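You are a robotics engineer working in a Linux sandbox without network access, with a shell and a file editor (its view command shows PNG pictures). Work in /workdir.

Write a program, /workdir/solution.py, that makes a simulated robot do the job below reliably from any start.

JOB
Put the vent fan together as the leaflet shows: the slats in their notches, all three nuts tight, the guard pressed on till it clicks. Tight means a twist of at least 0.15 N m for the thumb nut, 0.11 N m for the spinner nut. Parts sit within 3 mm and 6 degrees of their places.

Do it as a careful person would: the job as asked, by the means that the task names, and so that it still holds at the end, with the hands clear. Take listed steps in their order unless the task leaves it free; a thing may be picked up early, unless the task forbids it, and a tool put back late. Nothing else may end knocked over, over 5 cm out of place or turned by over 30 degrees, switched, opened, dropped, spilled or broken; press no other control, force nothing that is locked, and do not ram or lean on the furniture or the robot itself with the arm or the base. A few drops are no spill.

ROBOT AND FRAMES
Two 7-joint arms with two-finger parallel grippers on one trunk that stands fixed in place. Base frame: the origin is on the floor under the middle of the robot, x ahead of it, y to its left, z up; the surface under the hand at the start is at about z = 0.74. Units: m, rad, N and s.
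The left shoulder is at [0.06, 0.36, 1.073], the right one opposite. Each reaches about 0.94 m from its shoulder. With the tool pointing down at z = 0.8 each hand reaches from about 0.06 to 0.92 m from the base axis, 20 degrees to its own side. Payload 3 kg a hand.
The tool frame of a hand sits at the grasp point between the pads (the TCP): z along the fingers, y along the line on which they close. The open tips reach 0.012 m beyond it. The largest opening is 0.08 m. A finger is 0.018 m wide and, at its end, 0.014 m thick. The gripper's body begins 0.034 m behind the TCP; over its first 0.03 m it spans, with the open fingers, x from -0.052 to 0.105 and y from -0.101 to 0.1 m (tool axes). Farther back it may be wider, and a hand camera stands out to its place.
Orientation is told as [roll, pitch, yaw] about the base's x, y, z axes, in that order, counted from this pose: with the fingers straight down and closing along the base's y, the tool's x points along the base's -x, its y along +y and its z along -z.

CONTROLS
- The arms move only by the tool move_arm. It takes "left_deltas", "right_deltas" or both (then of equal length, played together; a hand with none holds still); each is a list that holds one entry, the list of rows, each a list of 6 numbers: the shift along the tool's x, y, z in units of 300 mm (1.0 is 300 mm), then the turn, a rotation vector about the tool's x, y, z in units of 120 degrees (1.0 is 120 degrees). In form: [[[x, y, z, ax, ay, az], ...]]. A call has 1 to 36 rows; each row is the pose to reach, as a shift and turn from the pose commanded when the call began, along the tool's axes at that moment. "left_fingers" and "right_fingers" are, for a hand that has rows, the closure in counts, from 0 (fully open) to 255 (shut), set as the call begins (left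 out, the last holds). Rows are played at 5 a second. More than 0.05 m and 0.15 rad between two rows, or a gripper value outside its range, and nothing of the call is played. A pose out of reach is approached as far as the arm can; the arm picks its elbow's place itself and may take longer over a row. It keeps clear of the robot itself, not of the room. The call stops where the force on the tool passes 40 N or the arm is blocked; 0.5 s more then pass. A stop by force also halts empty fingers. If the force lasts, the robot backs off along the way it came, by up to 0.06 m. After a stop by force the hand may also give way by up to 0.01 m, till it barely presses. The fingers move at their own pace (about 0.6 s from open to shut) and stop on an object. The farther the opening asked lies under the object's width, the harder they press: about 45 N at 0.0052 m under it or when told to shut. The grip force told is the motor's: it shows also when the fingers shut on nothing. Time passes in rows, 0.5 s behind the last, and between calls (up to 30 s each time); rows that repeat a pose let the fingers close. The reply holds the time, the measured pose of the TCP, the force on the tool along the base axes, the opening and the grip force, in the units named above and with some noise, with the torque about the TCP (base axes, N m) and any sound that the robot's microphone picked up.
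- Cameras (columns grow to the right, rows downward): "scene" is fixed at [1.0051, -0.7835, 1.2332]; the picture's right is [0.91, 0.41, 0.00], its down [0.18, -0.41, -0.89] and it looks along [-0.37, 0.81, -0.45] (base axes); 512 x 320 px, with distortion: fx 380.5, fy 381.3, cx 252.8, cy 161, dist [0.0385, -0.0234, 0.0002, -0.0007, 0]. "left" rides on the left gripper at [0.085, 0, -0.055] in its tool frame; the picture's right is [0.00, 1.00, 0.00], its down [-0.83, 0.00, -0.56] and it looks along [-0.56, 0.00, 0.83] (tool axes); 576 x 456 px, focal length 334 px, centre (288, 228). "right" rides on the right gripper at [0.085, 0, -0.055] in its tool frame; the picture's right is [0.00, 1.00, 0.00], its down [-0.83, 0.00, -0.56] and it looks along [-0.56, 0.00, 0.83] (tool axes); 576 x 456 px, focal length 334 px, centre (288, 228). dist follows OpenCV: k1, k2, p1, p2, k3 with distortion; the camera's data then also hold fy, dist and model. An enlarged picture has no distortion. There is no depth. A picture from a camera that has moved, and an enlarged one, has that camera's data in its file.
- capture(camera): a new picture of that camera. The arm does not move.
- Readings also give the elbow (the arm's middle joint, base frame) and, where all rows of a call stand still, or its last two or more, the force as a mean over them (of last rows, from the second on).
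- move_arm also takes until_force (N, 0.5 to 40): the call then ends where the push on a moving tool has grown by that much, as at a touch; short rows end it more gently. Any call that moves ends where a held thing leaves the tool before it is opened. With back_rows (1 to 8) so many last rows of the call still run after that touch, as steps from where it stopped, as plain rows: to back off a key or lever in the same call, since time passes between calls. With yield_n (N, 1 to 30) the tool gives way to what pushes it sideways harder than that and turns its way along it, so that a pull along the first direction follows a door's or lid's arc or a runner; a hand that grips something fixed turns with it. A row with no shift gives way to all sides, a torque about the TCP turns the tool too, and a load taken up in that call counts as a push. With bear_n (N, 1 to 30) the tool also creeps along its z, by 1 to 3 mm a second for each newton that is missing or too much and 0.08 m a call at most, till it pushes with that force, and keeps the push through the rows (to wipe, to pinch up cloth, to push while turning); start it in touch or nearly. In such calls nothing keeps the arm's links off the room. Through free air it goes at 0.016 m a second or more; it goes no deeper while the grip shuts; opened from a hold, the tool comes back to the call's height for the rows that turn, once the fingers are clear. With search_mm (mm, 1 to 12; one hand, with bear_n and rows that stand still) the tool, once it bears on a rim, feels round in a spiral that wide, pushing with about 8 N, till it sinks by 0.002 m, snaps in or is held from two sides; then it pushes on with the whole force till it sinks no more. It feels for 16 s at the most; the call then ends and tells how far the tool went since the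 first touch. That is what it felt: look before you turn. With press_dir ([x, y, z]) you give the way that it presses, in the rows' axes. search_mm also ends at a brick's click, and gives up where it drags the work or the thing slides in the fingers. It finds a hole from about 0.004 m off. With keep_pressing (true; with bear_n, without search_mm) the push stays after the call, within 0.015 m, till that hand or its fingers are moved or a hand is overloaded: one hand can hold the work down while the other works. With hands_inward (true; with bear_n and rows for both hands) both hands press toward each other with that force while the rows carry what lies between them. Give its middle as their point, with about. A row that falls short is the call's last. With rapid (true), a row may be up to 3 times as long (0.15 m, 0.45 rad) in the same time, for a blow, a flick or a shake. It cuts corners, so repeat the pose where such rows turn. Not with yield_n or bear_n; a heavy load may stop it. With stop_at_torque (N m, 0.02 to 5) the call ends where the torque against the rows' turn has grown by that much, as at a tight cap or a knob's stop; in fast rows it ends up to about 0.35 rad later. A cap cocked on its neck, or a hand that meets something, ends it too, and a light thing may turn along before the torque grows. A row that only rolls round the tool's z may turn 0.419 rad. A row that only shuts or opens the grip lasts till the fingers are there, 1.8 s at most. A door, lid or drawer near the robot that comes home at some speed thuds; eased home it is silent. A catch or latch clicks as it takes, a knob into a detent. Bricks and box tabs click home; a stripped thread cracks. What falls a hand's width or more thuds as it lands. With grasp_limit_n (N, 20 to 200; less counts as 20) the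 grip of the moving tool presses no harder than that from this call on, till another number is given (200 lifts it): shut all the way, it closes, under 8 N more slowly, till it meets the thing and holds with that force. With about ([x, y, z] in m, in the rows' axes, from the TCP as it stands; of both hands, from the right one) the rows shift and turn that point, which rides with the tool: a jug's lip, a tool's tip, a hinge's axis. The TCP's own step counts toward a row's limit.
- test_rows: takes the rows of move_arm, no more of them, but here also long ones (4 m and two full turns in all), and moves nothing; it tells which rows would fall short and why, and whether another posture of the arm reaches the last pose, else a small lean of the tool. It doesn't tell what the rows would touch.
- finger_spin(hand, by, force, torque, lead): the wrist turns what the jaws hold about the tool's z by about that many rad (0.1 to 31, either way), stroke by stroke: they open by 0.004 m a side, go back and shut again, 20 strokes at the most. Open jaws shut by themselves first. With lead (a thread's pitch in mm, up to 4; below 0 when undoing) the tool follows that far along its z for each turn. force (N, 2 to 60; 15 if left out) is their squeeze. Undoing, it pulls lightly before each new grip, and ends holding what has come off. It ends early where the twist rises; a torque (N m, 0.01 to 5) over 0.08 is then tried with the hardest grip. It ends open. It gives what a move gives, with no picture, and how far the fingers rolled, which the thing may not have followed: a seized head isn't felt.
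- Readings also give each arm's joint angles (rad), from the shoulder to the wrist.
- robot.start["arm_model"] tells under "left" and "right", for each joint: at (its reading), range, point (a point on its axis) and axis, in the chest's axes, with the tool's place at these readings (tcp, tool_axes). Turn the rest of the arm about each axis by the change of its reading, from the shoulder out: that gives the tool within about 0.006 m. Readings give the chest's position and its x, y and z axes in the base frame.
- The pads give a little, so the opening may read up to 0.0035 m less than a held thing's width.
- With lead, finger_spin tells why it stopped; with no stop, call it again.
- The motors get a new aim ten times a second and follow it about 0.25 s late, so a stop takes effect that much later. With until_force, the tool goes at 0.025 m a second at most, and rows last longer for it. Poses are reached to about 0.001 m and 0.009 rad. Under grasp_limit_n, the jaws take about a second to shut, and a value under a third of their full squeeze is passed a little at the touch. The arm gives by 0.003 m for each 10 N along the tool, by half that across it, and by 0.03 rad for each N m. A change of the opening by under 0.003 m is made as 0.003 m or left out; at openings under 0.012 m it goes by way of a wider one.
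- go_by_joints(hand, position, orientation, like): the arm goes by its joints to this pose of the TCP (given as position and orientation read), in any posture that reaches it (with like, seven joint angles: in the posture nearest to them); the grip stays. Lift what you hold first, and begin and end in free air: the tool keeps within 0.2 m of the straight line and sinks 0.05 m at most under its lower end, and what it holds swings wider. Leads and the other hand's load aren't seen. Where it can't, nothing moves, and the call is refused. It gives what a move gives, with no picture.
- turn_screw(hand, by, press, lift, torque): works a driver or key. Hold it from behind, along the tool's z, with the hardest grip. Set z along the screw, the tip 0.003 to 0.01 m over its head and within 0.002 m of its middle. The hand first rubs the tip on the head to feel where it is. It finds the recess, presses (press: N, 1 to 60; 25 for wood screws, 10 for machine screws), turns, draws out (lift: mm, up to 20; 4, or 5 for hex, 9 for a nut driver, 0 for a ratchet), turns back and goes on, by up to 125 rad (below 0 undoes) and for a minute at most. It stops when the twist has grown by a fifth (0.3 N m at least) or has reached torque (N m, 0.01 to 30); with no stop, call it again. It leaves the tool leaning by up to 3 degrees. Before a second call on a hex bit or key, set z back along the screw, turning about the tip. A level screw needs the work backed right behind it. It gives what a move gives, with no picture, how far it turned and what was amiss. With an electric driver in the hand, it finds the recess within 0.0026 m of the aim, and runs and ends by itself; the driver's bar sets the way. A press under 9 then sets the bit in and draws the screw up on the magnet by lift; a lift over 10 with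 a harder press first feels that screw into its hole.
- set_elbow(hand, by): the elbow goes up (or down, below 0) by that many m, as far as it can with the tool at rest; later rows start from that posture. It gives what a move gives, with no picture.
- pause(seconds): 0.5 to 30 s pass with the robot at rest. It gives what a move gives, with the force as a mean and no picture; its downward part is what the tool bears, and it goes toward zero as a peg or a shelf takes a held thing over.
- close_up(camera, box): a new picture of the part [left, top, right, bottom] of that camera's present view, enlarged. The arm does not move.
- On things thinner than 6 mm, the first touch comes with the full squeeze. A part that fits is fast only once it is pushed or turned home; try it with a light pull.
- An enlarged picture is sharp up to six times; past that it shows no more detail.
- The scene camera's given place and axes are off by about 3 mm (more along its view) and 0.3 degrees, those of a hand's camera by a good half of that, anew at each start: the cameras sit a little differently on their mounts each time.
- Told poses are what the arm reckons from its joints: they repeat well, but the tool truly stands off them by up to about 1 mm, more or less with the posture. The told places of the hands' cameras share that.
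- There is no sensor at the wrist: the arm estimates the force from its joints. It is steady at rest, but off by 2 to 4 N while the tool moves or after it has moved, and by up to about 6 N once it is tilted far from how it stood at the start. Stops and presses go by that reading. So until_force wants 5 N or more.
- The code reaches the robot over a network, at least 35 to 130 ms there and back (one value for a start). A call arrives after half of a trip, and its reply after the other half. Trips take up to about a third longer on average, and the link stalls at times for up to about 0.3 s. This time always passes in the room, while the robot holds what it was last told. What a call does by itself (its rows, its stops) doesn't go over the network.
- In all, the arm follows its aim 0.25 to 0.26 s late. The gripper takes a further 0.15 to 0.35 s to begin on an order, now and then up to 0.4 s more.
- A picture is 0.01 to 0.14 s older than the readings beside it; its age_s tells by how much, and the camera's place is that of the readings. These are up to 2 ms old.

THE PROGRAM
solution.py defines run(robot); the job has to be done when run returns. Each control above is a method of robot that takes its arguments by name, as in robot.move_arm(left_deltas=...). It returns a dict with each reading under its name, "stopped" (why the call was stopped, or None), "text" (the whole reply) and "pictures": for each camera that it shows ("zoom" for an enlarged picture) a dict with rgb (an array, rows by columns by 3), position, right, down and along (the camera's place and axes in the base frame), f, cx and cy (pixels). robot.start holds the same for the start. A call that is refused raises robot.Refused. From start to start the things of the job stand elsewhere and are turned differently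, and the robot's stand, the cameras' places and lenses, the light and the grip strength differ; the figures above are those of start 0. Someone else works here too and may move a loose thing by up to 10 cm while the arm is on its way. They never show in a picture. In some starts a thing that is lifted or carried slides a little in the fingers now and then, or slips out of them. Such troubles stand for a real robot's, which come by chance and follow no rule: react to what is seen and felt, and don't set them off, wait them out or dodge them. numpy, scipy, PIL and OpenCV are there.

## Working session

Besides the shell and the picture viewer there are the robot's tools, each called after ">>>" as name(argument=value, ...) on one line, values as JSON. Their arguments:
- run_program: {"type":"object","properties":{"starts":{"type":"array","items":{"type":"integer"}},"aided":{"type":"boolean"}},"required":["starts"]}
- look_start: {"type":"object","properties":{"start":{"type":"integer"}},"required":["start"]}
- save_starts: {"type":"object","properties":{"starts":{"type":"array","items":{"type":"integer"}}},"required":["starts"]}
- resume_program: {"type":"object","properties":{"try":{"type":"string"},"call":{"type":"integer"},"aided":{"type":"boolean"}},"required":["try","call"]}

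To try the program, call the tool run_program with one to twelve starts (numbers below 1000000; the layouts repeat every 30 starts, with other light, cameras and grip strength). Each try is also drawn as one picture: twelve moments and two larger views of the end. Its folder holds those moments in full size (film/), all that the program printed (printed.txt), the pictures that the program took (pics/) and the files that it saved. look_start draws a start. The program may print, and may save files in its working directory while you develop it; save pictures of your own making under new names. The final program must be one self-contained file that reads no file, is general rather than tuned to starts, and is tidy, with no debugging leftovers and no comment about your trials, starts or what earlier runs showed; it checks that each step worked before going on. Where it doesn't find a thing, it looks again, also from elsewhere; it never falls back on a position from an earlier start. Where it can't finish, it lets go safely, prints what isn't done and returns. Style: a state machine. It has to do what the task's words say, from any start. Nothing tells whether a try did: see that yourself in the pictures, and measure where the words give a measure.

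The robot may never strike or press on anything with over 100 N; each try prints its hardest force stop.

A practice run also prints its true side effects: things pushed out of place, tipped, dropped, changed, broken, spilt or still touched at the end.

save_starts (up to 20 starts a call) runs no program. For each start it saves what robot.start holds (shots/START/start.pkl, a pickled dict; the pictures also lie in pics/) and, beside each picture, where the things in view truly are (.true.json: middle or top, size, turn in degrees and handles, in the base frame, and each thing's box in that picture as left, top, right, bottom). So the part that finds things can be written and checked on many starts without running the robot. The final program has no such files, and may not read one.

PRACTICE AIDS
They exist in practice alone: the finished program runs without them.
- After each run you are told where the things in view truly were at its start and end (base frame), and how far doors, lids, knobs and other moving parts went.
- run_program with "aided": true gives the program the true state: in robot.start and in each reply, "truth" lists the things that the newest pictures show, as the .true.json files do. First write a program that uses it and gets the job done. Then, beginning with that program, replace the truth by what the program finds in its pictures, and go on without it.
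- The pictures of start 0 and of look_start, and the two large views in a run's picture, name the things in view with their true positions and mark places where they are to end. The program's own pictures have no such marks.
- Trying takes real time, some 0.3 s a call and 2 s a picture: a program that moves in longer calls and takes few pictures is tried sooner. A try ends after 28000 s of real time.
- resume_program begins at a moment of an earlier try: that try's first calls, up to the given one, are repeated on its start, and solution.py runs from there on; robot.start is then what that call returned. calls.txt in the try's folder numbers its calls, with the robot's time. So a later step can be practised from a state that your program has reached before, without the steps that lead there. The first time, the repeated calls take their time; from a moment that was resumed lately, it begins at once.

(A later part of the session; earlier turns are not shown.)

View /workdir/pics/m.png

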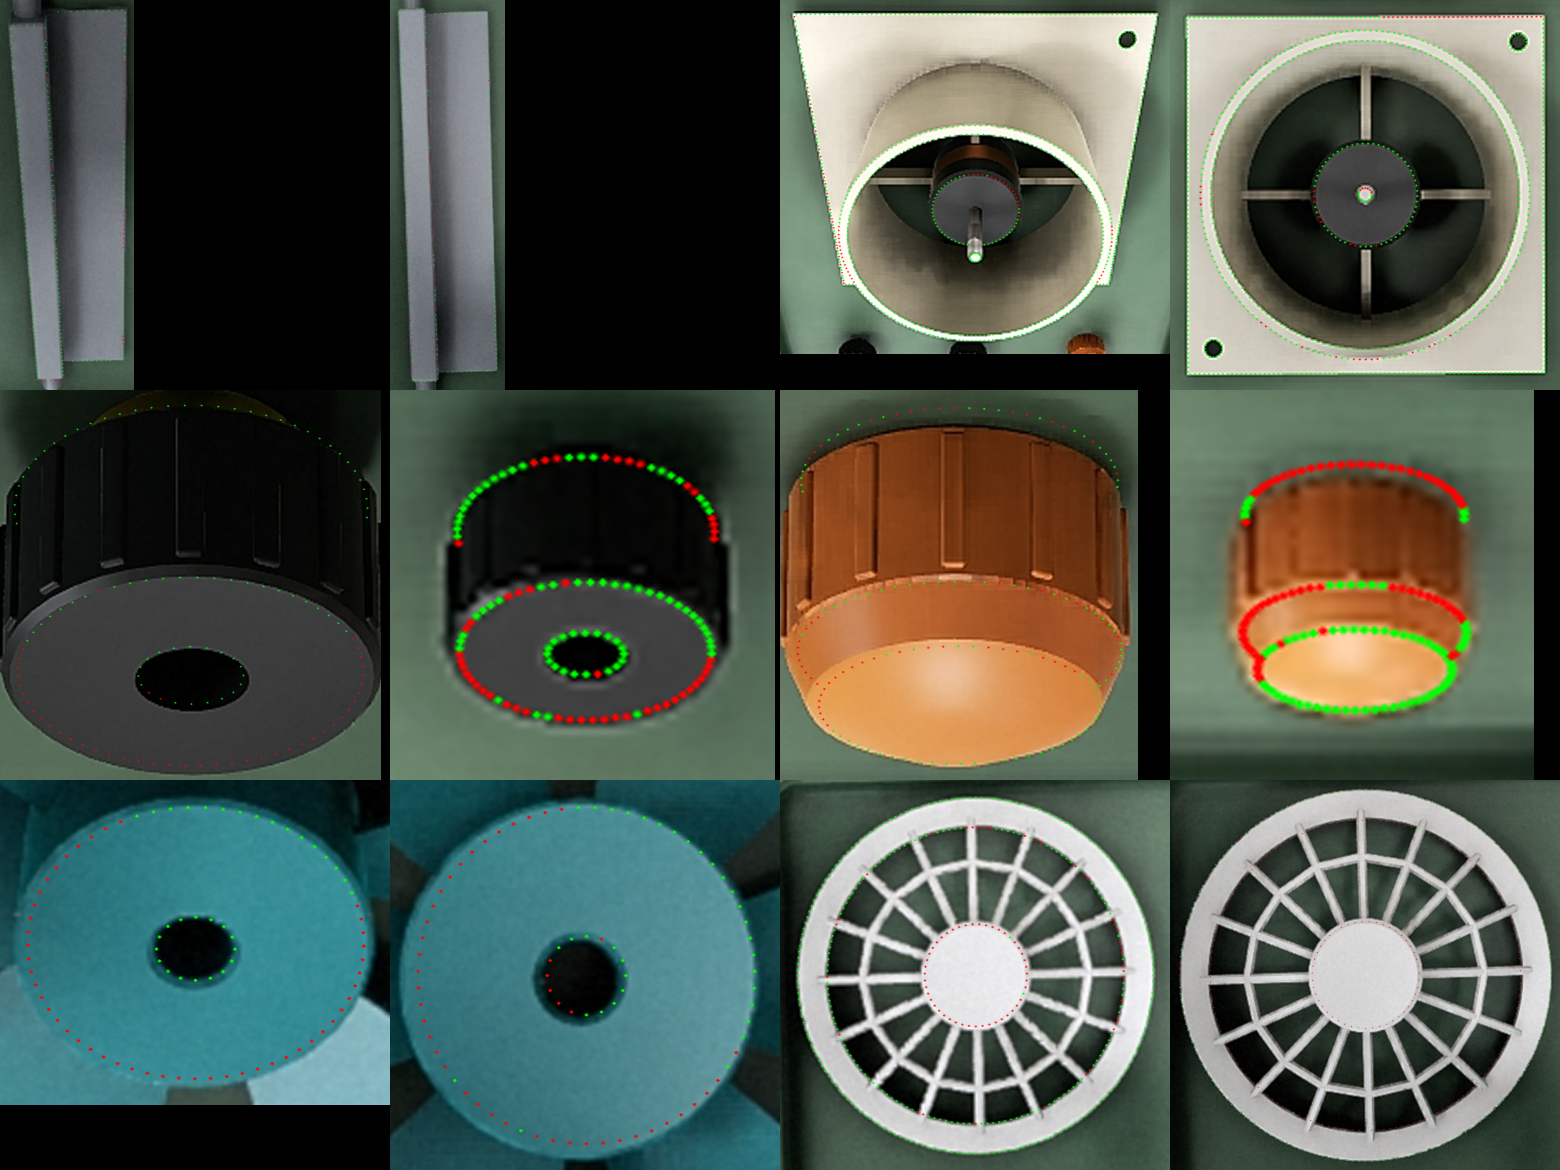

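```bash
cd /workdir; ls; ls src dev runs shots; cat src/p1_geometry.py src/p2_shapes.py src/p3_vision.py
```

```text
dev
mont.py
pics
runs
shots
solution.py
src
start0
dev:
base.py
e1.py
e10.py
e11.py
e12.py
e2.py
e3.py
e4.py
e5.py
e6.py
e7.py
e8.py
e9.py
lay.py
lib.py
mounts.pkl
t1.py
t2.py
t3.py
tk.py

runs:
001_start0
003_start0
004_start0
005_start0
006_start0
007_start0
008_start0
009_start0
010_start0
011_start0
012_start0
013_start0
014_start0
015_start0
016_start0
017_start0
017_start10
017_start3
017_start5

shots:
0
1
10
11
12
13
14
2
3
30
31
32
33
34
35
36
37
38
39
4
40
41
42
43
44
5
6
60
61
62
63
64
7
8
9

src:
p1_geometry.py
p2_shapes.py
p3_vision.py
import cv2
import numpy as np
from scipy.spatial.transform import Rotation

MM = 0.001
DEG = np.pi / 180


# ---------------------------------------------------------------- geometry

def pose_of(place=(0, 0, 0), axes=np.eye(3)):
    pose = np.eye(4)
    pose[:3, :3], pose[:3, 3] = axes, place
    return pose


def spin(vector):
    return Rotation.from_rotvec(vector).as_matrix()


def upright(x, y, z, yaw=0.0):
    return pose_of((x, y, z), spin([0, 0, yaw]))


def shifted(pose, x=0.0, y=0.0, z=0.0):
    return pose_of((x, y, z)) @ pose


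def carry(pose, points):
    return np.asarray(points, float) @ pose[:3, :3].T + pose[:3, 3]


def inverse(pose):
    return np.linalg.inv(pose)


def yaw_of(pose):
    return np.arctan2(pose[1, 0], pose[0, 0])


def tilt_of(pose):
    return np.arccos(min(1.0, abs(pose[2, 2])))


def wrap(angle, period=2 * np.pi):
    return (angle + period / 2) % period - period / 2


def gap(one, other):
    """Distance and angle between two poses."""
    turn = Rotation.from_matrix(one[:3, :3].T @ other[:3, :3]).magnitude()
    return np.linalg.norm(one[:3, 3] - other[:3, 3]), turn


class Shape:
    """A part's model, given in mm: its sharp edges, its solid bodies and a few coloured spots."""

    def __init__(self, spacing):
        self.spacing = spacing
        self.points, self.tangents = np.zeros((0, 3)), np.zeros((0, 3))
        self.groups = np.zeros(0, int)
        self.boxes, self.tubes, self.spots = [], [], []

    def _add(self, points, tangents):
        self.groups = np.r_[self.groups, np.full(len(points), self.groups.max(initial=-1) + 1)]
        self.points = np.vstack([self.points, points * MM])
        self.tangents = np.vstack([self.tangents, np.broadcast_to(tangents, points.shape)])

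    def line(self, start, end):
        start, end = np.array(start, float), np.array(end, float)
        length = np.linalg.norm(end - start)
        count = max(2, round(length / self.spacing))
        self._add(start + np.outer((np.arange(count) + 0.5) / count, end - start), (end - start) / length)

    def rectangle(self, x0, x1, y0, y1, z):
        corners = [(x0, y0, z), (x1, y0, z), (x1, y1, z), (x0, y1, z)]
        for i in range(4):
            self.line(corners[i - 1], corners[i])

    def circle(self, radius, z, x=0.0, y=0.0):
        turn = np.linspace(0, 2 * np.pi, max(16, round(2 * np.pi * radius / self.spacing)), endpoint=False)
        cos, sin = np.cos(turn), np.sin(turn)
        self._add(np.c_[x + radius * cos, y + radius * sin, z + 0 * turn], np.c_[-sin, cos, 0 * turn])

    def box(self, x0, x1, y0, y1, z0, z1):
        self.boxes.append(np.sort([[x0, y0, z0], [x1, y1, z1]], axis=0) * MM)

    def tube(self, outer, z0, z1, inner=0.0, x=0.0, y=0.0):
        self.tubes.append(np.array([outer, inner, z0, z1, x, y]) * MM)

    def paint(self, colour, points):
        self.spots.append((colour, np.array(points, float) * MM))

    def hides(self, eye, points, grow):
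        """Which of the points the bodies, grown by a margin, hide from the eye (all in the part's axes)."""
        rays = points - eye
        rays[np.abs(rays) < 1e-9] = 1e-9
        hidden = np.zeros(len(points), bool)
        for low, high in self.boxes:
            ends = np.sort([(low - grow - eye) / rays, (high + grow - eye) / rays], axis=0)
            hidden |= np.maximum(ends[0].max(1), 0) < np.minimum(ends[1].min(1), 1)
        for outer, inner, z0, z1, x, y in self.tubes:
            ends = np.sort([(z0 - grow - eye[2]) / rays[:, 2], (z1 + grow - eye[2]) / rays[:, 2]], axis=0)
            first, last = np.maximum(ends[0], 0), np.minimum(ends[1], 1)
            start, flat = eye[:2] - (x, y), rays[:, :2]
            nearest = np.clip(-(flat @ start) / (flat ** 2).sum(1), first, last)
            reach = [np.linalg.norm(start + flat * t[:, None], axis=1) for t in (nearest, first, last)]
            hidden |= (first < last) & (reach[0] < outer + grow) & (np.maximum(*reach[1:]) > inner - grow)
        return hidden


# ---------------------------------------------------------------- the parts
# Each part's origin is the middle of its underside.

NOTCHES = (32, 4, -24, -52)
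STUD = 66


def finger_shape(opening):
    """The fingers in the tool's axes."""
    shape = Shape(0.5)
    for side in (-1, 1):
        pad = side * opening / MM / 2
        shape.box(-9, 9, pad, pad + side * 14, -6, 9)
        shape.box(-10.5, 10.5, pad + side * 8, pad + side * 22, -14, -4)
        shape.box(-11, 11, pad + side * 10, pad + side * 28, -40, -14)
    return shape


def pad_shape():
    """The edges of the fully open fingers' pads, in the tool's axes."""
    shape = Shape(0.5)
    for side in (-1, 1):
        for x, z in ((8.8, 8.77), (8.8, -6.12), (-8.8, -6.14)):
            shape.line((x, side * 42, z), (x, side * 47.5, z))
        shape.line((8.8, side * 49.44, -5), (8.8, side * 49.44, 7))
    return shape


def frame_shape():
    """x points to the label."""
    shape = Shape(2.0)
    shape.rectangle(-80, 80, -80, 80, 16)
    shape.rectangle(63.7, 75.5, -30, 30, 16.35)
    for side in (-1, 1):
        shape.line((side * 58.5, -54, 16), (side * 58.5, 54, 16))
        for x in NOTCHES:
            shape.line((x + 6, side * 56, 16), (x + 22, side * 56, 16))
            shape.line((x - 3, side * 65.3, 16), (x + 3, side * 65.3, 16))
        shape.box(side * 58.5, side * 80, -80, 80, 0, 16)
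        shape.box(-80, 80, side * 65.5, side * 80, 0, 16)
        shape.tube(2.5, 16, 30, x=side * STUD, y=-side * STUD)
    return shape


def slat_shape():
    """x runs along the ridge, y to the flap's free edge."""
    shape = Shape(1.5)
    shape.rectangle(-55, 55, -3.8, 3.8, 9.5)
    shape.line((-55, 22, 1.5), (55, 22, 1.5))
    for side in (-1, 1):
        shape.line((side * 55, 6, 1.5), (side * 55, 22, 1.5))
    shape.box(-55, 55, -4, 4, 0, 9.5)
    shape.box(-55, 55, 0, 22, 0, 1.5)
    shape.box(-64, 64, -2.7, 2.7, 2, 7)
    return shape


def housing_shape():
    shape = Shape(2.0)
    shape.circle(55.5, 66)
    shape.circle(52, 66)
    shape.circle(19.5, 40)
    shape.circle(2.2, 72)
    shape.rectangle(-77, 77, -77, 77, 4)
    for side in (-1, 1):
        shape.circle(3.75, 4, x=side * STUD, y=-side * STUD)
    shape.box(-77, 77, -77, 77, 0, 4)
    shape.tube(55.5, 0, 66, inner=52)
    shape.tube(21, 0, 39)
    shape.tube(3, 0, 71)
    return shape


def nut_shape():
    shape = Shape(1.0)
    shape.circle(10.5, 17)
    shape.circle(3.2, 17)
    shape.circle(11, 5)
    shape.tube(11, 5, 16.5)
    return shape


def wheel_shape():
    shape = Shape(1.5)
    shape.circle(15, 22)
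    shape.circle(3.5, 22)
    shape.tube(15, 0, 22)
    return shape


def spinner_shape():
    shape = Shape(1.0)
    shape.circle(9.5, 17)
    shape.circle(11, 13)
    shape.circle(11, 0)
    shape.tube(11, 0, 13)
    shape.tube(9.5, 0, 17)
    return shape


def guard_shape():
    shape = Shape(2.0)
    shape.circle(60, 12)
    shape.circle(50, 12)
    shape.circle(15, 42)
    shape.circle(60, 0)
    shape.tube(60, 0, 12, inner=56)
    shape.tube(15, 28, 42)
    return shape


PADS, FRAME, SLAT, HOUSING = pad_shape(), frame_shape(), slat_shape(), housing_shape()
NUT, WHEEL, SPINNER, GUARD = nut_shape(), wheel_shape(), spinner_shape(), guard_shape()


# ---------------------------------------------------------------- seeing

ALONG = np.array([-85.0, 0.0, 125.0]) / np.hypot(85.0, 125.0)
MOUNT = pose_of((0.085, 0.0, -0.055), np.c_[(0, 1, 0), np.cross(ALONG, (0, 1, 0)), ALONG])
CHROMA_GAIN = 2.0
FAINTEST_EDGE = 0.012


class View:
    """A hand camera's picture with the poses of tool and camera."""

    def __init__(self, picture, place, opening, mount):
        told = np.c_[picture["right"], picture["down"], picture["along"]]
        self.tool = pose_of(place, Rotation.from_matrix(told @ MOUNT[:3, :3].T).as_matrix())
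        self.camera = self.tool @ mount
        self.focal, self.centre = picture["f"], np.array([picture["cx"], picture["cy"]]) - 0.5
        self.rgb = np.asarray(picture["rgb"])[..., :3]
        self.fingers = finger_shape(opening)
        light = self.rgb.astype(np.float32)
        grey = light.mean(2, keepdims=True)
        self.tones = cv2.GaussianBlur(grey + CHROMA_GAIN * cv2.GaussianBlur(light - grey, (0, 0), 0.7), (0, 0), 0.7)

    def project(self, points):
        local = carry(inverse(self.camera), points)
        depth = np.maximum(local[..., 2:], 1e-3)
        return self.focal * local[..., :2] / depth + self.centre, depth[..., 0]

    def contains(self, pixels, border=3):
        return ((pixels > border) & (pixels < np.array(self.rgb.shape[1::-1]) - 1 - border)).all(-1)

    def sees(self, points, others=()):
        """Which points lie in the picture, clear of the fingers and of other (shape, pose) pairs."""
        seen = self.contains(self.project(points)[0])
        for shape, pose in [(self.fingers, self.tool), *others]:
            back = inverse(pose)
            seen &= ~shape.hides(carry(back, self.camera[:3, 3]), carry(back, points), 0.7 * MM)
        return seen

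    @staticmethod
    def sample(image, pixels):
        pixels = pixels.astype(np.float32)
        return cv2.remap(image, pixels[..., 0], pixels[..., 1], cv2.INTER_LINEAR, borderMode=cv2.BORDER_REPLICATE)

    def edges(self, shape, pose, reach, others=()):
        """Looks across each visible model edge, up to reach (m) either way, for the picture's edge."""
        points = carry(pose, shape.points)
        keep = self.sees(points, others)
        keep &= ~shape.hides(carry(inverse(pose), self.camera[:3, 3]), shape.points, -0.15 * MM)
        if not keep.any():
            return None
        points = points[keep]
        pixels, depth = self.project(points)
        along = self.project(points + 1e-4 * shape.tangents[keep] @ pose[:3, :3].T)[0] - pixels
        along /= np.linalg.norm(along, axis=1, keepdims=True) + 1e-12
        across = along[:, ::-1] * (-1, 1)
        scale = self.focal / depth
        span = np.maximum(reach * scale, 2.0)
        steps = np.arange(-np.ceil(span.max()) - 1.5, np.ceil(span.max()) + 1.6, 0.5)
        lines = pixels[:, None] + steps[None, :, None] * across[:, None]
        width = np.clip(0.3 * shape.spacing * MM * scale, 0.7, 3.0)[:, None, None] * along[:, None]
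        profile = sum(self.sample(self.tones, lines + side * width) for side in (-1, 0, 1)) / 3
        slope = np.linalg.norm(profile[:, 2:] - profile[:, :-2], axis=2) / np.sqrt(3)
        before, here, after, steps = slope[:, :-2], slope[:, 1:-1], slope[:, 2:], steps[2:-2]
        contrast = here / (profile[:, 2:-2].mean(2) + 25)
        peaks = (here >= before) & (here > after) & (contrast > FAINTEST_EDGE) & (np.abs(steps) <= span[:, None])
        merit = peaks * np.sqrt(np.minimum(contrast, 0.25)) * np.exp(-(steps / span[:, None]) ** 2)
        rows, best = np.arange(len(points)), merit.argmax(1)
        before, here, after = before[rows, best], here[rows, best], after[rows, best]
        offset = steps[best] + 0.25 * (after - before) / np.maximum(2 * here - before - after, 1e-6)
        weight = peaks[rows, best] * np.minimum(contrast[rows, best] / 0.06, 1.0)
        weight = weight / (1 + (offset / np.maximum(0.35 * span, 0.8)) ** 2)
        # How the offset, in pixels, changes as the point moves.
        local = np.c_[across, -(across * (pixels - self.centre)).sum(1) / self.focal] * scale[:, None]
        return {"points": points, "offset": offset, "weight": weight, "scale": scale, "keep": keep,
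                "found": peaks[rows, best], "gain": local @ self.camera[:3, :3].T}


def fit(shape, guess, views, spread, reach=3 * MM, others=(), prior=None):
    """Moves a pose till the model's edges lie on the pictures' edges.

    spread gives how far the pose may lie off the prior: shifts along and turns about the base's axes.
    Returns the pose and the share of the model's visible edges that the pictures bear out.
    """
    pose, prior = guess.copy(), guess if prior is None else prior
    stiffness = 1 / np.square(spread)
    for span in np.r_[np.geomspace(reach, 0.4 * MM, 7), [0.4 * MM] * 2]:
        error = np.r_[prior[:3, 3] - pose[:3, 3], Rotation.from_matrix(prior[:3, :3] @ pose[:3, :3].T).as_rotvec()]
        normal, pull, hits = np.diag(stiffness), stiffness * error, []
        for view in views:
            edges = view.edges(shape, pose, span, others)
            if edges is None:
                continue
            rows = np.c_[edges["gain"], np.cross(edges["points"] - pose[:3, 3], edges["gain"])]
            weight = edges["weight"] / (1 + (0.25 * MM * edges["scale"]) ** 2)
            normal = normal + rows.T @ (rows * weight[:, None])
            pull = pull + rows.T @ (weight * edges["offset"])
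            hits.extend(edges["found"] & (np.abs(edges["offset"]) < np.maximum(0.35 * MM * edges["scale"], 0.8)))
        if len(hits) < 12:
            return guess, 0.0
        step = np.linalg.solve(normal, pull)
        pose = pose_of(pose[:3, 3] + step[:3], spin(step[3:]) @ pose[:3, :3])
    return pose, float(np.mean(hits))
```

```bash
cd /workdir; cat dev/lib.py dev/t3.py dev/base.py; cat mont.py
```

```text
import sys,glob,pickle,json,os
for _f in sorted(glob.glob('/workdir/src/p[123]*.py')): exec(compile(open(_f).read(),_f,'exec'))
sys.path.insert(0,'/workdir/dev'); import tk
def loadv(path,h,mount=None):
    p=pickle.load(open(path,'rb'))
    if 'last' in p: place,op=p['last'][h+'_position'],p['last'][h+'_opening']
    else:
        told=np.c_[p['right'],p['down'],p['along']]; place=p['position']-told@MOUNT[:3,:3].T@MOUNT[:3,3]; op=0.08
    return View(p,place,op,MOUNT if mount is None else mount)
def overlay(v,items,k=2,crop=True,others=()):
    im=cv2.resize(v.rgb,None,fx=k,fy=k,interpolation=cv2.INTER_CUBIC); allp=[]
    for shape,pose in items:
        e=v.edges(shape,pose,0.4*MM,others)
        if e is None: continue
        px=(v.project(e['points'])[0]+0.5)*k-0.5; allp.append(px)
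        ok=e['found']&(np.abs(e['offset'])<np.maximum(0.35*MM*e['scale'],0.8))
        for q,o in zip(px,ok): cv2.circle(im,(int(q[0]*16),int(q[1]*16)),14,(0,255,0) if o else (255,0,0),-1,cv2.LINE_AA,4)
    if crop and allp:
        a=np.vstack(allp);lo=np.maximum(a.min(0)-25,0).astype(int);hi=(a.max(0)+25).astype(int); im=im[lo[1]:hi[1],lo[0]:hi[0]]
    return im
def sheet(ims,f,cols=3,w=520,h=None):
    h=h or int(w*0.8); out=[]
    for i in ims:
        s=min(w/i.shape[1],h/i.shape[0]); out.append(cv2.resize(i,None,fx=s,fy=s,interpolation=cv2.INTER_AREA if s<1 else cv2.INTER_CUBIC))
    tk.save(out,f,cols)
def show(T): return np.round(np.r_[T[:3,3]*1000,Rotation.from_matrix(T[:3,:3]).as_euler('xyz',degrees=True)],2)
def bundle(items,views,mount=None,free=(2e-3,2e-3,1e-6,4e-3,4e-3,4e-3),spread=(.01,.01,.003,1e-6,1e-6,.1)):
    """items: [shape,pose]; one camera mount for all views"""
    mount=MOUNT.copy() if mount is None else mount.copy(); m0=mount.copy(); n=len(items); p0=[it[1].copy() for it in items]
    for span in np.r_[np.geomspace(4*MM,.4*MM,10),[.4*MM]*4]:
        H=np.diag(1/np.square(np.r_[free,np.tile(spread,n)]))
        err=[np.r_[a[:3,3]-b[:3,3],Rotation.from_matrix(a[:3,:3]@b[:3,:3].T).as_rotvec()] for a,b in [(m0,mount)]+[(a,it[1]) for a,it in zip(p0,items)]]
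        g=H@np.concatenate(err); res=[]
        for v in views:
            v.camera=v.tool@mount
            for i,(sh,T) in enumerate(items):
                e=v.edges(sh,T,span)
                if e is None: continue
                J=np.zeros((len(e['offset']),6+6*n))
                J[:,6+6*i:12+6*i]=np.c_[e['gain'],np.cross(e['points']-T[:3,3],e['gain'])]
                J[:,:3]=-e['gain']@v.tool[:3,:3]; J[:,3:6]=-np.cross(e['points']-v.camera[:3,3],e['gain'])@v.tool[:3,:3]
                H=H+J.T@(J*e['weight'][:,None]); g=g+J.T@(e['weight']*e['offset']); res.append(np.sqrt(np.average(e['offset']**2,weights=e['weight']+1e-9)))
        d=np.linalg.solve(H,g)
        mount=pose_of(mount[:3,3]+d[:3],spin(d[3:6])@mount[:3,:3])
        for i,it in enumerate(items):
            s=d[6+6*i:12+6*i]; it[1]=pose_of(it[1][:3,3]+s[:3],spin(s[3:])@it[1][:3,:3])
    for v in views: v.camera=v.tool@mount
    return mount,res
def dmount(m): return np.round(np.r_[(m[:3,3]-MOUNT[:3,3])*1e3,Rotation.from_matrix(m[:3,:3]@MOUNT[:3,:3].T).as_rotvec()*1e3],2)
def groupfix(shape,obs,span=1*MM,others=()):
    """per edge group: least-squares shift (lateral, z) in mm over (view,pose) pairs"""
    out={}
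    for v,T in obs:
        e=v.edges(shape,T,span,others)
        if e is None: continue
        t=shape.tangents[e['keep']]; lat=np.cross(t,[0,0,1.]); up=np.cross(lat,t); gl=e['gain']@T[:3,:3]*MM
        for g,a,b,o,w,f in zip(shape.groups[e['keep']],(gl*lat).sum(1),(gl*up).sum(1),e['offset'],e['weight'],e['found']): out.setdefault(g,[]).append((a,b,o,w,f))
    for g in sorted(out):
        a=np.array(out[g]);J=a[:,:2];w=a[:,3]
        d=np.linalg.solve(J.T@(J*w[:,None])+np.eye(2)*.5,J.T@(w*a[:,2])); l=(J[:,0]*w)@a[:,2]/((J[:,0]**2)@w+1e-9)
        P=shape.points[shape.groups==g]*1e3; t=shape.tangents[shape.groups==g][0]
        print(f'g{g} p0={np.round(P[0],1)} out={np.round(np.cross(t,[0,0,1]))} n={len(a)} found={a[:,4].mean():.2f} w={w.mean():.2f} lat,z={np.round(d,2)} latonly={l:.2f}')
np.set_printoptions(suppress=True,linewidth=200)
def calib(v):
    f=v.fingers; v.fingers=Shape(1); T,q=fit(PADS,v.tool,[v],(2*MM,)*3+(2.5e-3,)*3,4*MM); v.fingers=f
    return inverse(T)@v.camera,q
def startmount(s,h):
    st=pickle.load(open(f'/workdir/shots/{s}/start.pkl','rb')); return calib(View(st['pictures'][h],st[h+'_position'],.08,MOUNT))[0]
FLAT=(.01,.01,.001,1e-6,1e-6,.1); ROUND=(.01,.01,.001,1e-6,1e-6,1e-6)
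from lib import *
M={h:startmount(0,h) for h in('left','right')}
for w in(80,20):
    v=loadv(f'../runs/017_start0/left_fing{w}.pkl','left'); import copy
    P0=PADS; PADS2=copy.deepcopy(PADS); PADS2.points[:,1]-=np.sign(PADS2.points[:,1])*(80-w)/2*MM; v.fingers=Shape(1)
    print(w,show(inverse(v.tool)@fit(PADS2,v.tool,[v],(2*MM,)*3+(2.5e-3,)*3,4*MM)[0]))
V=lambda n,h:loadv('../runs/'+n+'.pkl',h,M[h])
sets=[('slat',SLAT,upright(.710,.229-.009,.744,2*DEG),[V('003_start0/'+n,'left') for n in('sl_az','sl_bz','sl_cz','sl_a','sl_b','sl_c')],FLAT),
('housing',HOUSING,upright(.592,-.295,.744,0),[V('003_start0/'+n,'right') for n in('ho_a','ho_b','hoz_a','hoz_b','hozz_a','hozz_b')],FLAT),
('nut',NUT,upright(.725,-.300,.744),[V(n,'right') for n in('004_start0/n1','004_start0/nuts','003_start0/hoz_a','003_start0/hoz_b')],ROUND),
('spinner',SPINNER,upright(.725,-.225,.744),[V(n,'right') for n in('004_start0/n2','004_start0/nuts','003_start0/hoz_a','003_start0/hoz_b')],ROUND),
('wheel',WHEEL,upright(.559,.321,.744),[V('003_start0/'+n,'left') for n in('wh_az','wh_bz','wh_a','wh_b')]+[V('004_start0/w1','left')],ROUND),
('guard',GUARD,upright(.563,.193,.744),[V(n,'left') for n in('003_start0/gu_b','003_start0/gu_bz','004_start0/g1','015_start0/g_a','015_start0/g_b')],ROUND)]
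ims=[]
for name,sh,T,vs,sp in sets:
    if len(sys.argv)>1 and name not in sys.argv: continue
    sp=list(sp); sp[2]=1e-6
    T,q=fit(sh,T,vs,sp,4*MM); print(name,show(T),round(q,2)); groupfix(sh,[(v,T) for v in vs],1.5*MM)
    ims+=[overlay(v,[(sh,T)],3) for v in (vs[:2] if len(sys.argv)==1 else vs)]
sheet(ims,'../pics/m.png',4,390,390)
import numpy as np, pickle, time, cv2
from PIL import Image
from scipy.spatial.transform import Rotation as Rot
R0=np.diag([-1.,1.,-1.])
def ori(yaw,pitch=0,roll=0): return Rot.from_euler('xyz',[roll,pitch,yaw]).as_matrix()@R0
class B:
    def __init__(s,robot):
        s.r=robot; s.last=robot.start; s.n=0
    def pose(s,h):
        return np.array(s.last[h+'_position']), Rot.from_euler('xyz',s.last[h+'_orientation']).as_matrix()@R0
    def call(s,name,**k):
        t=time.time()
        s.last=r=getattr(s.r,name)(**k)
        h=k.get('hand') or ('left' if 'left_deltas' in k else 'right')
        extra=[l for l in r["text"].split("\n") if not l.startswith(("left_","right_","chest","time_s","left joints","right joints","stops so far"))]
        print(f"{name} {h} t={r['time_s']} p={r[h+'_position']} o={r[h+'_orientation']} F={r[h+'_ft_force']} T={r[h+'_ft_torque']} el={r[h+'_elbow']} op={r[h+'_opening']} g={r[h+'_gripper_force']} {extra or ''}")
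        return r
    def rows(s,h,p,R,step=0.04,astep=0.13,hold=0,rv=None):
        p0,Rc=s.pose(h)
        d=Rc.T@(np.array(p)-p0)
        if rv is None: rv=Rot.from_matrix(Rc.T@R).as_rotvec()
        n=max(1,int(np.ceil(max(np.linalg.norm(d)/step,np.linalg.norm(rv)/astep))))
        rows=[[*(d*(i/n)/0.3),*(rv*(i/n)/(2*np.pi/3))] for i in range(1,n+1)]
        rows+= [rows[-1]]*hold
        return [[float(x) for x in r] for r in rows]
    def move(s,h,p,R,fingers=None,step=0.04,hold=0,rv=None,**k):
        rows=s.rows(h,p,R,step,hold=hold,rv=rv)
        if fingers is not None: k[h+'_fingers']=fingers
        return s.call('move_arm',**{h+'_deltas':[rows]},**k)
    def shot(s,cam,name,box=None):
        r=s.r.capture(camera=cam) if box is None else s.r.close_up(camera=cam,box=box)
        p=r['pictures'][cam if box is None else 'zoom']
        p={k:v for k,v in p.items()}
        Image.fromarray(p['rgb']).save(name+'.png'); pickle.dump(p,open(name+'.pkl','wb'))
        return p
    def look(s,h,target,dist,yaw,pitch=0.,roll=0.):
        R=ori(yaw,pitch,roll)
        along=R@np.array([-0.5628,0,0.8266])
        p=np.array(target)-along*dist-R@np.array([0.085,0,-0.055])
        return p,R
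def truth(robot,name):
    return [t for t in robot.start['truth'] if t['name']==name]
def zoombox(k,cx=288,cy=228): return [int(cx-288/k),int(cy-228/k),int(cx+288/k),int(cy+228/k)]
def cnt(w): return int(round(255*(1-w/0.08)))
def rz(a): return np.array([[np.cos(a),-np.sin(a),0],[np.sin(a),np.cos(a),0],[0,0,1]])
def grip(b,h,c,n=5,**k):
    return b.call('move_arm',**{h+'_deltas':[[[0.]*6]*n],h+'_fingers':c},**k)
def sshot(b,name,X,k=6):
    sc=b.r.start['pictures']['scene'] if 'scene' in b.r.start.get('pictures',{}) else b.r.capture(camera='scene')['pictures']['scene']
    q=np.array([sc['right'],sc['down'],sc['along']])@(np.array(X)-sc['position']); u=sc['f']*q[0]/q[2]+sc['cx']; v=sc['f']*q[1]/q[2]+sc['cy']
    b.shot('scene',name,[int(u-256/k),int(v-160/k),int(u+256/k),int(v+160/k)])

def tr(b,*names):
    for t in b.r.capture(camera='scene')['truth']:
        if any(n in t['name'] for n in names): print('   TRUTH',t['name'],t['centre'],t['yaw'],t['tilt'],t['foot_top_z'],{k:v for k,v in t.items() if k not in('name','centre','yaw','tilt','foot_top_z','size')})
import sys
from PIL import Image
def mont(files,out,cols=2,scale=1.0):
    ims=[Image.open(f).convert('RGB') for f in files]
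    ims=[i.resize((int(i.width*scale),int(i.height*scale)),Image.LANCZOS) if scale!=1 else i for i in ims]
    w=max(i.width for i in ims);h=max(i.height for i in ims)
    rows=(len(ims)+cols-1)//cols
    m=Image.new('RGB',(w*cols,h*rows))
    for k,i in enumerate(ims): m.paste(i,((k%cols)*w,(k//cols)*h))
    m.save(out)
if __name__=='__main__':
    mont(sys.argv[4:],sys.argv[1],int(sys.argv[2]),float(sys.argv[3]))
```

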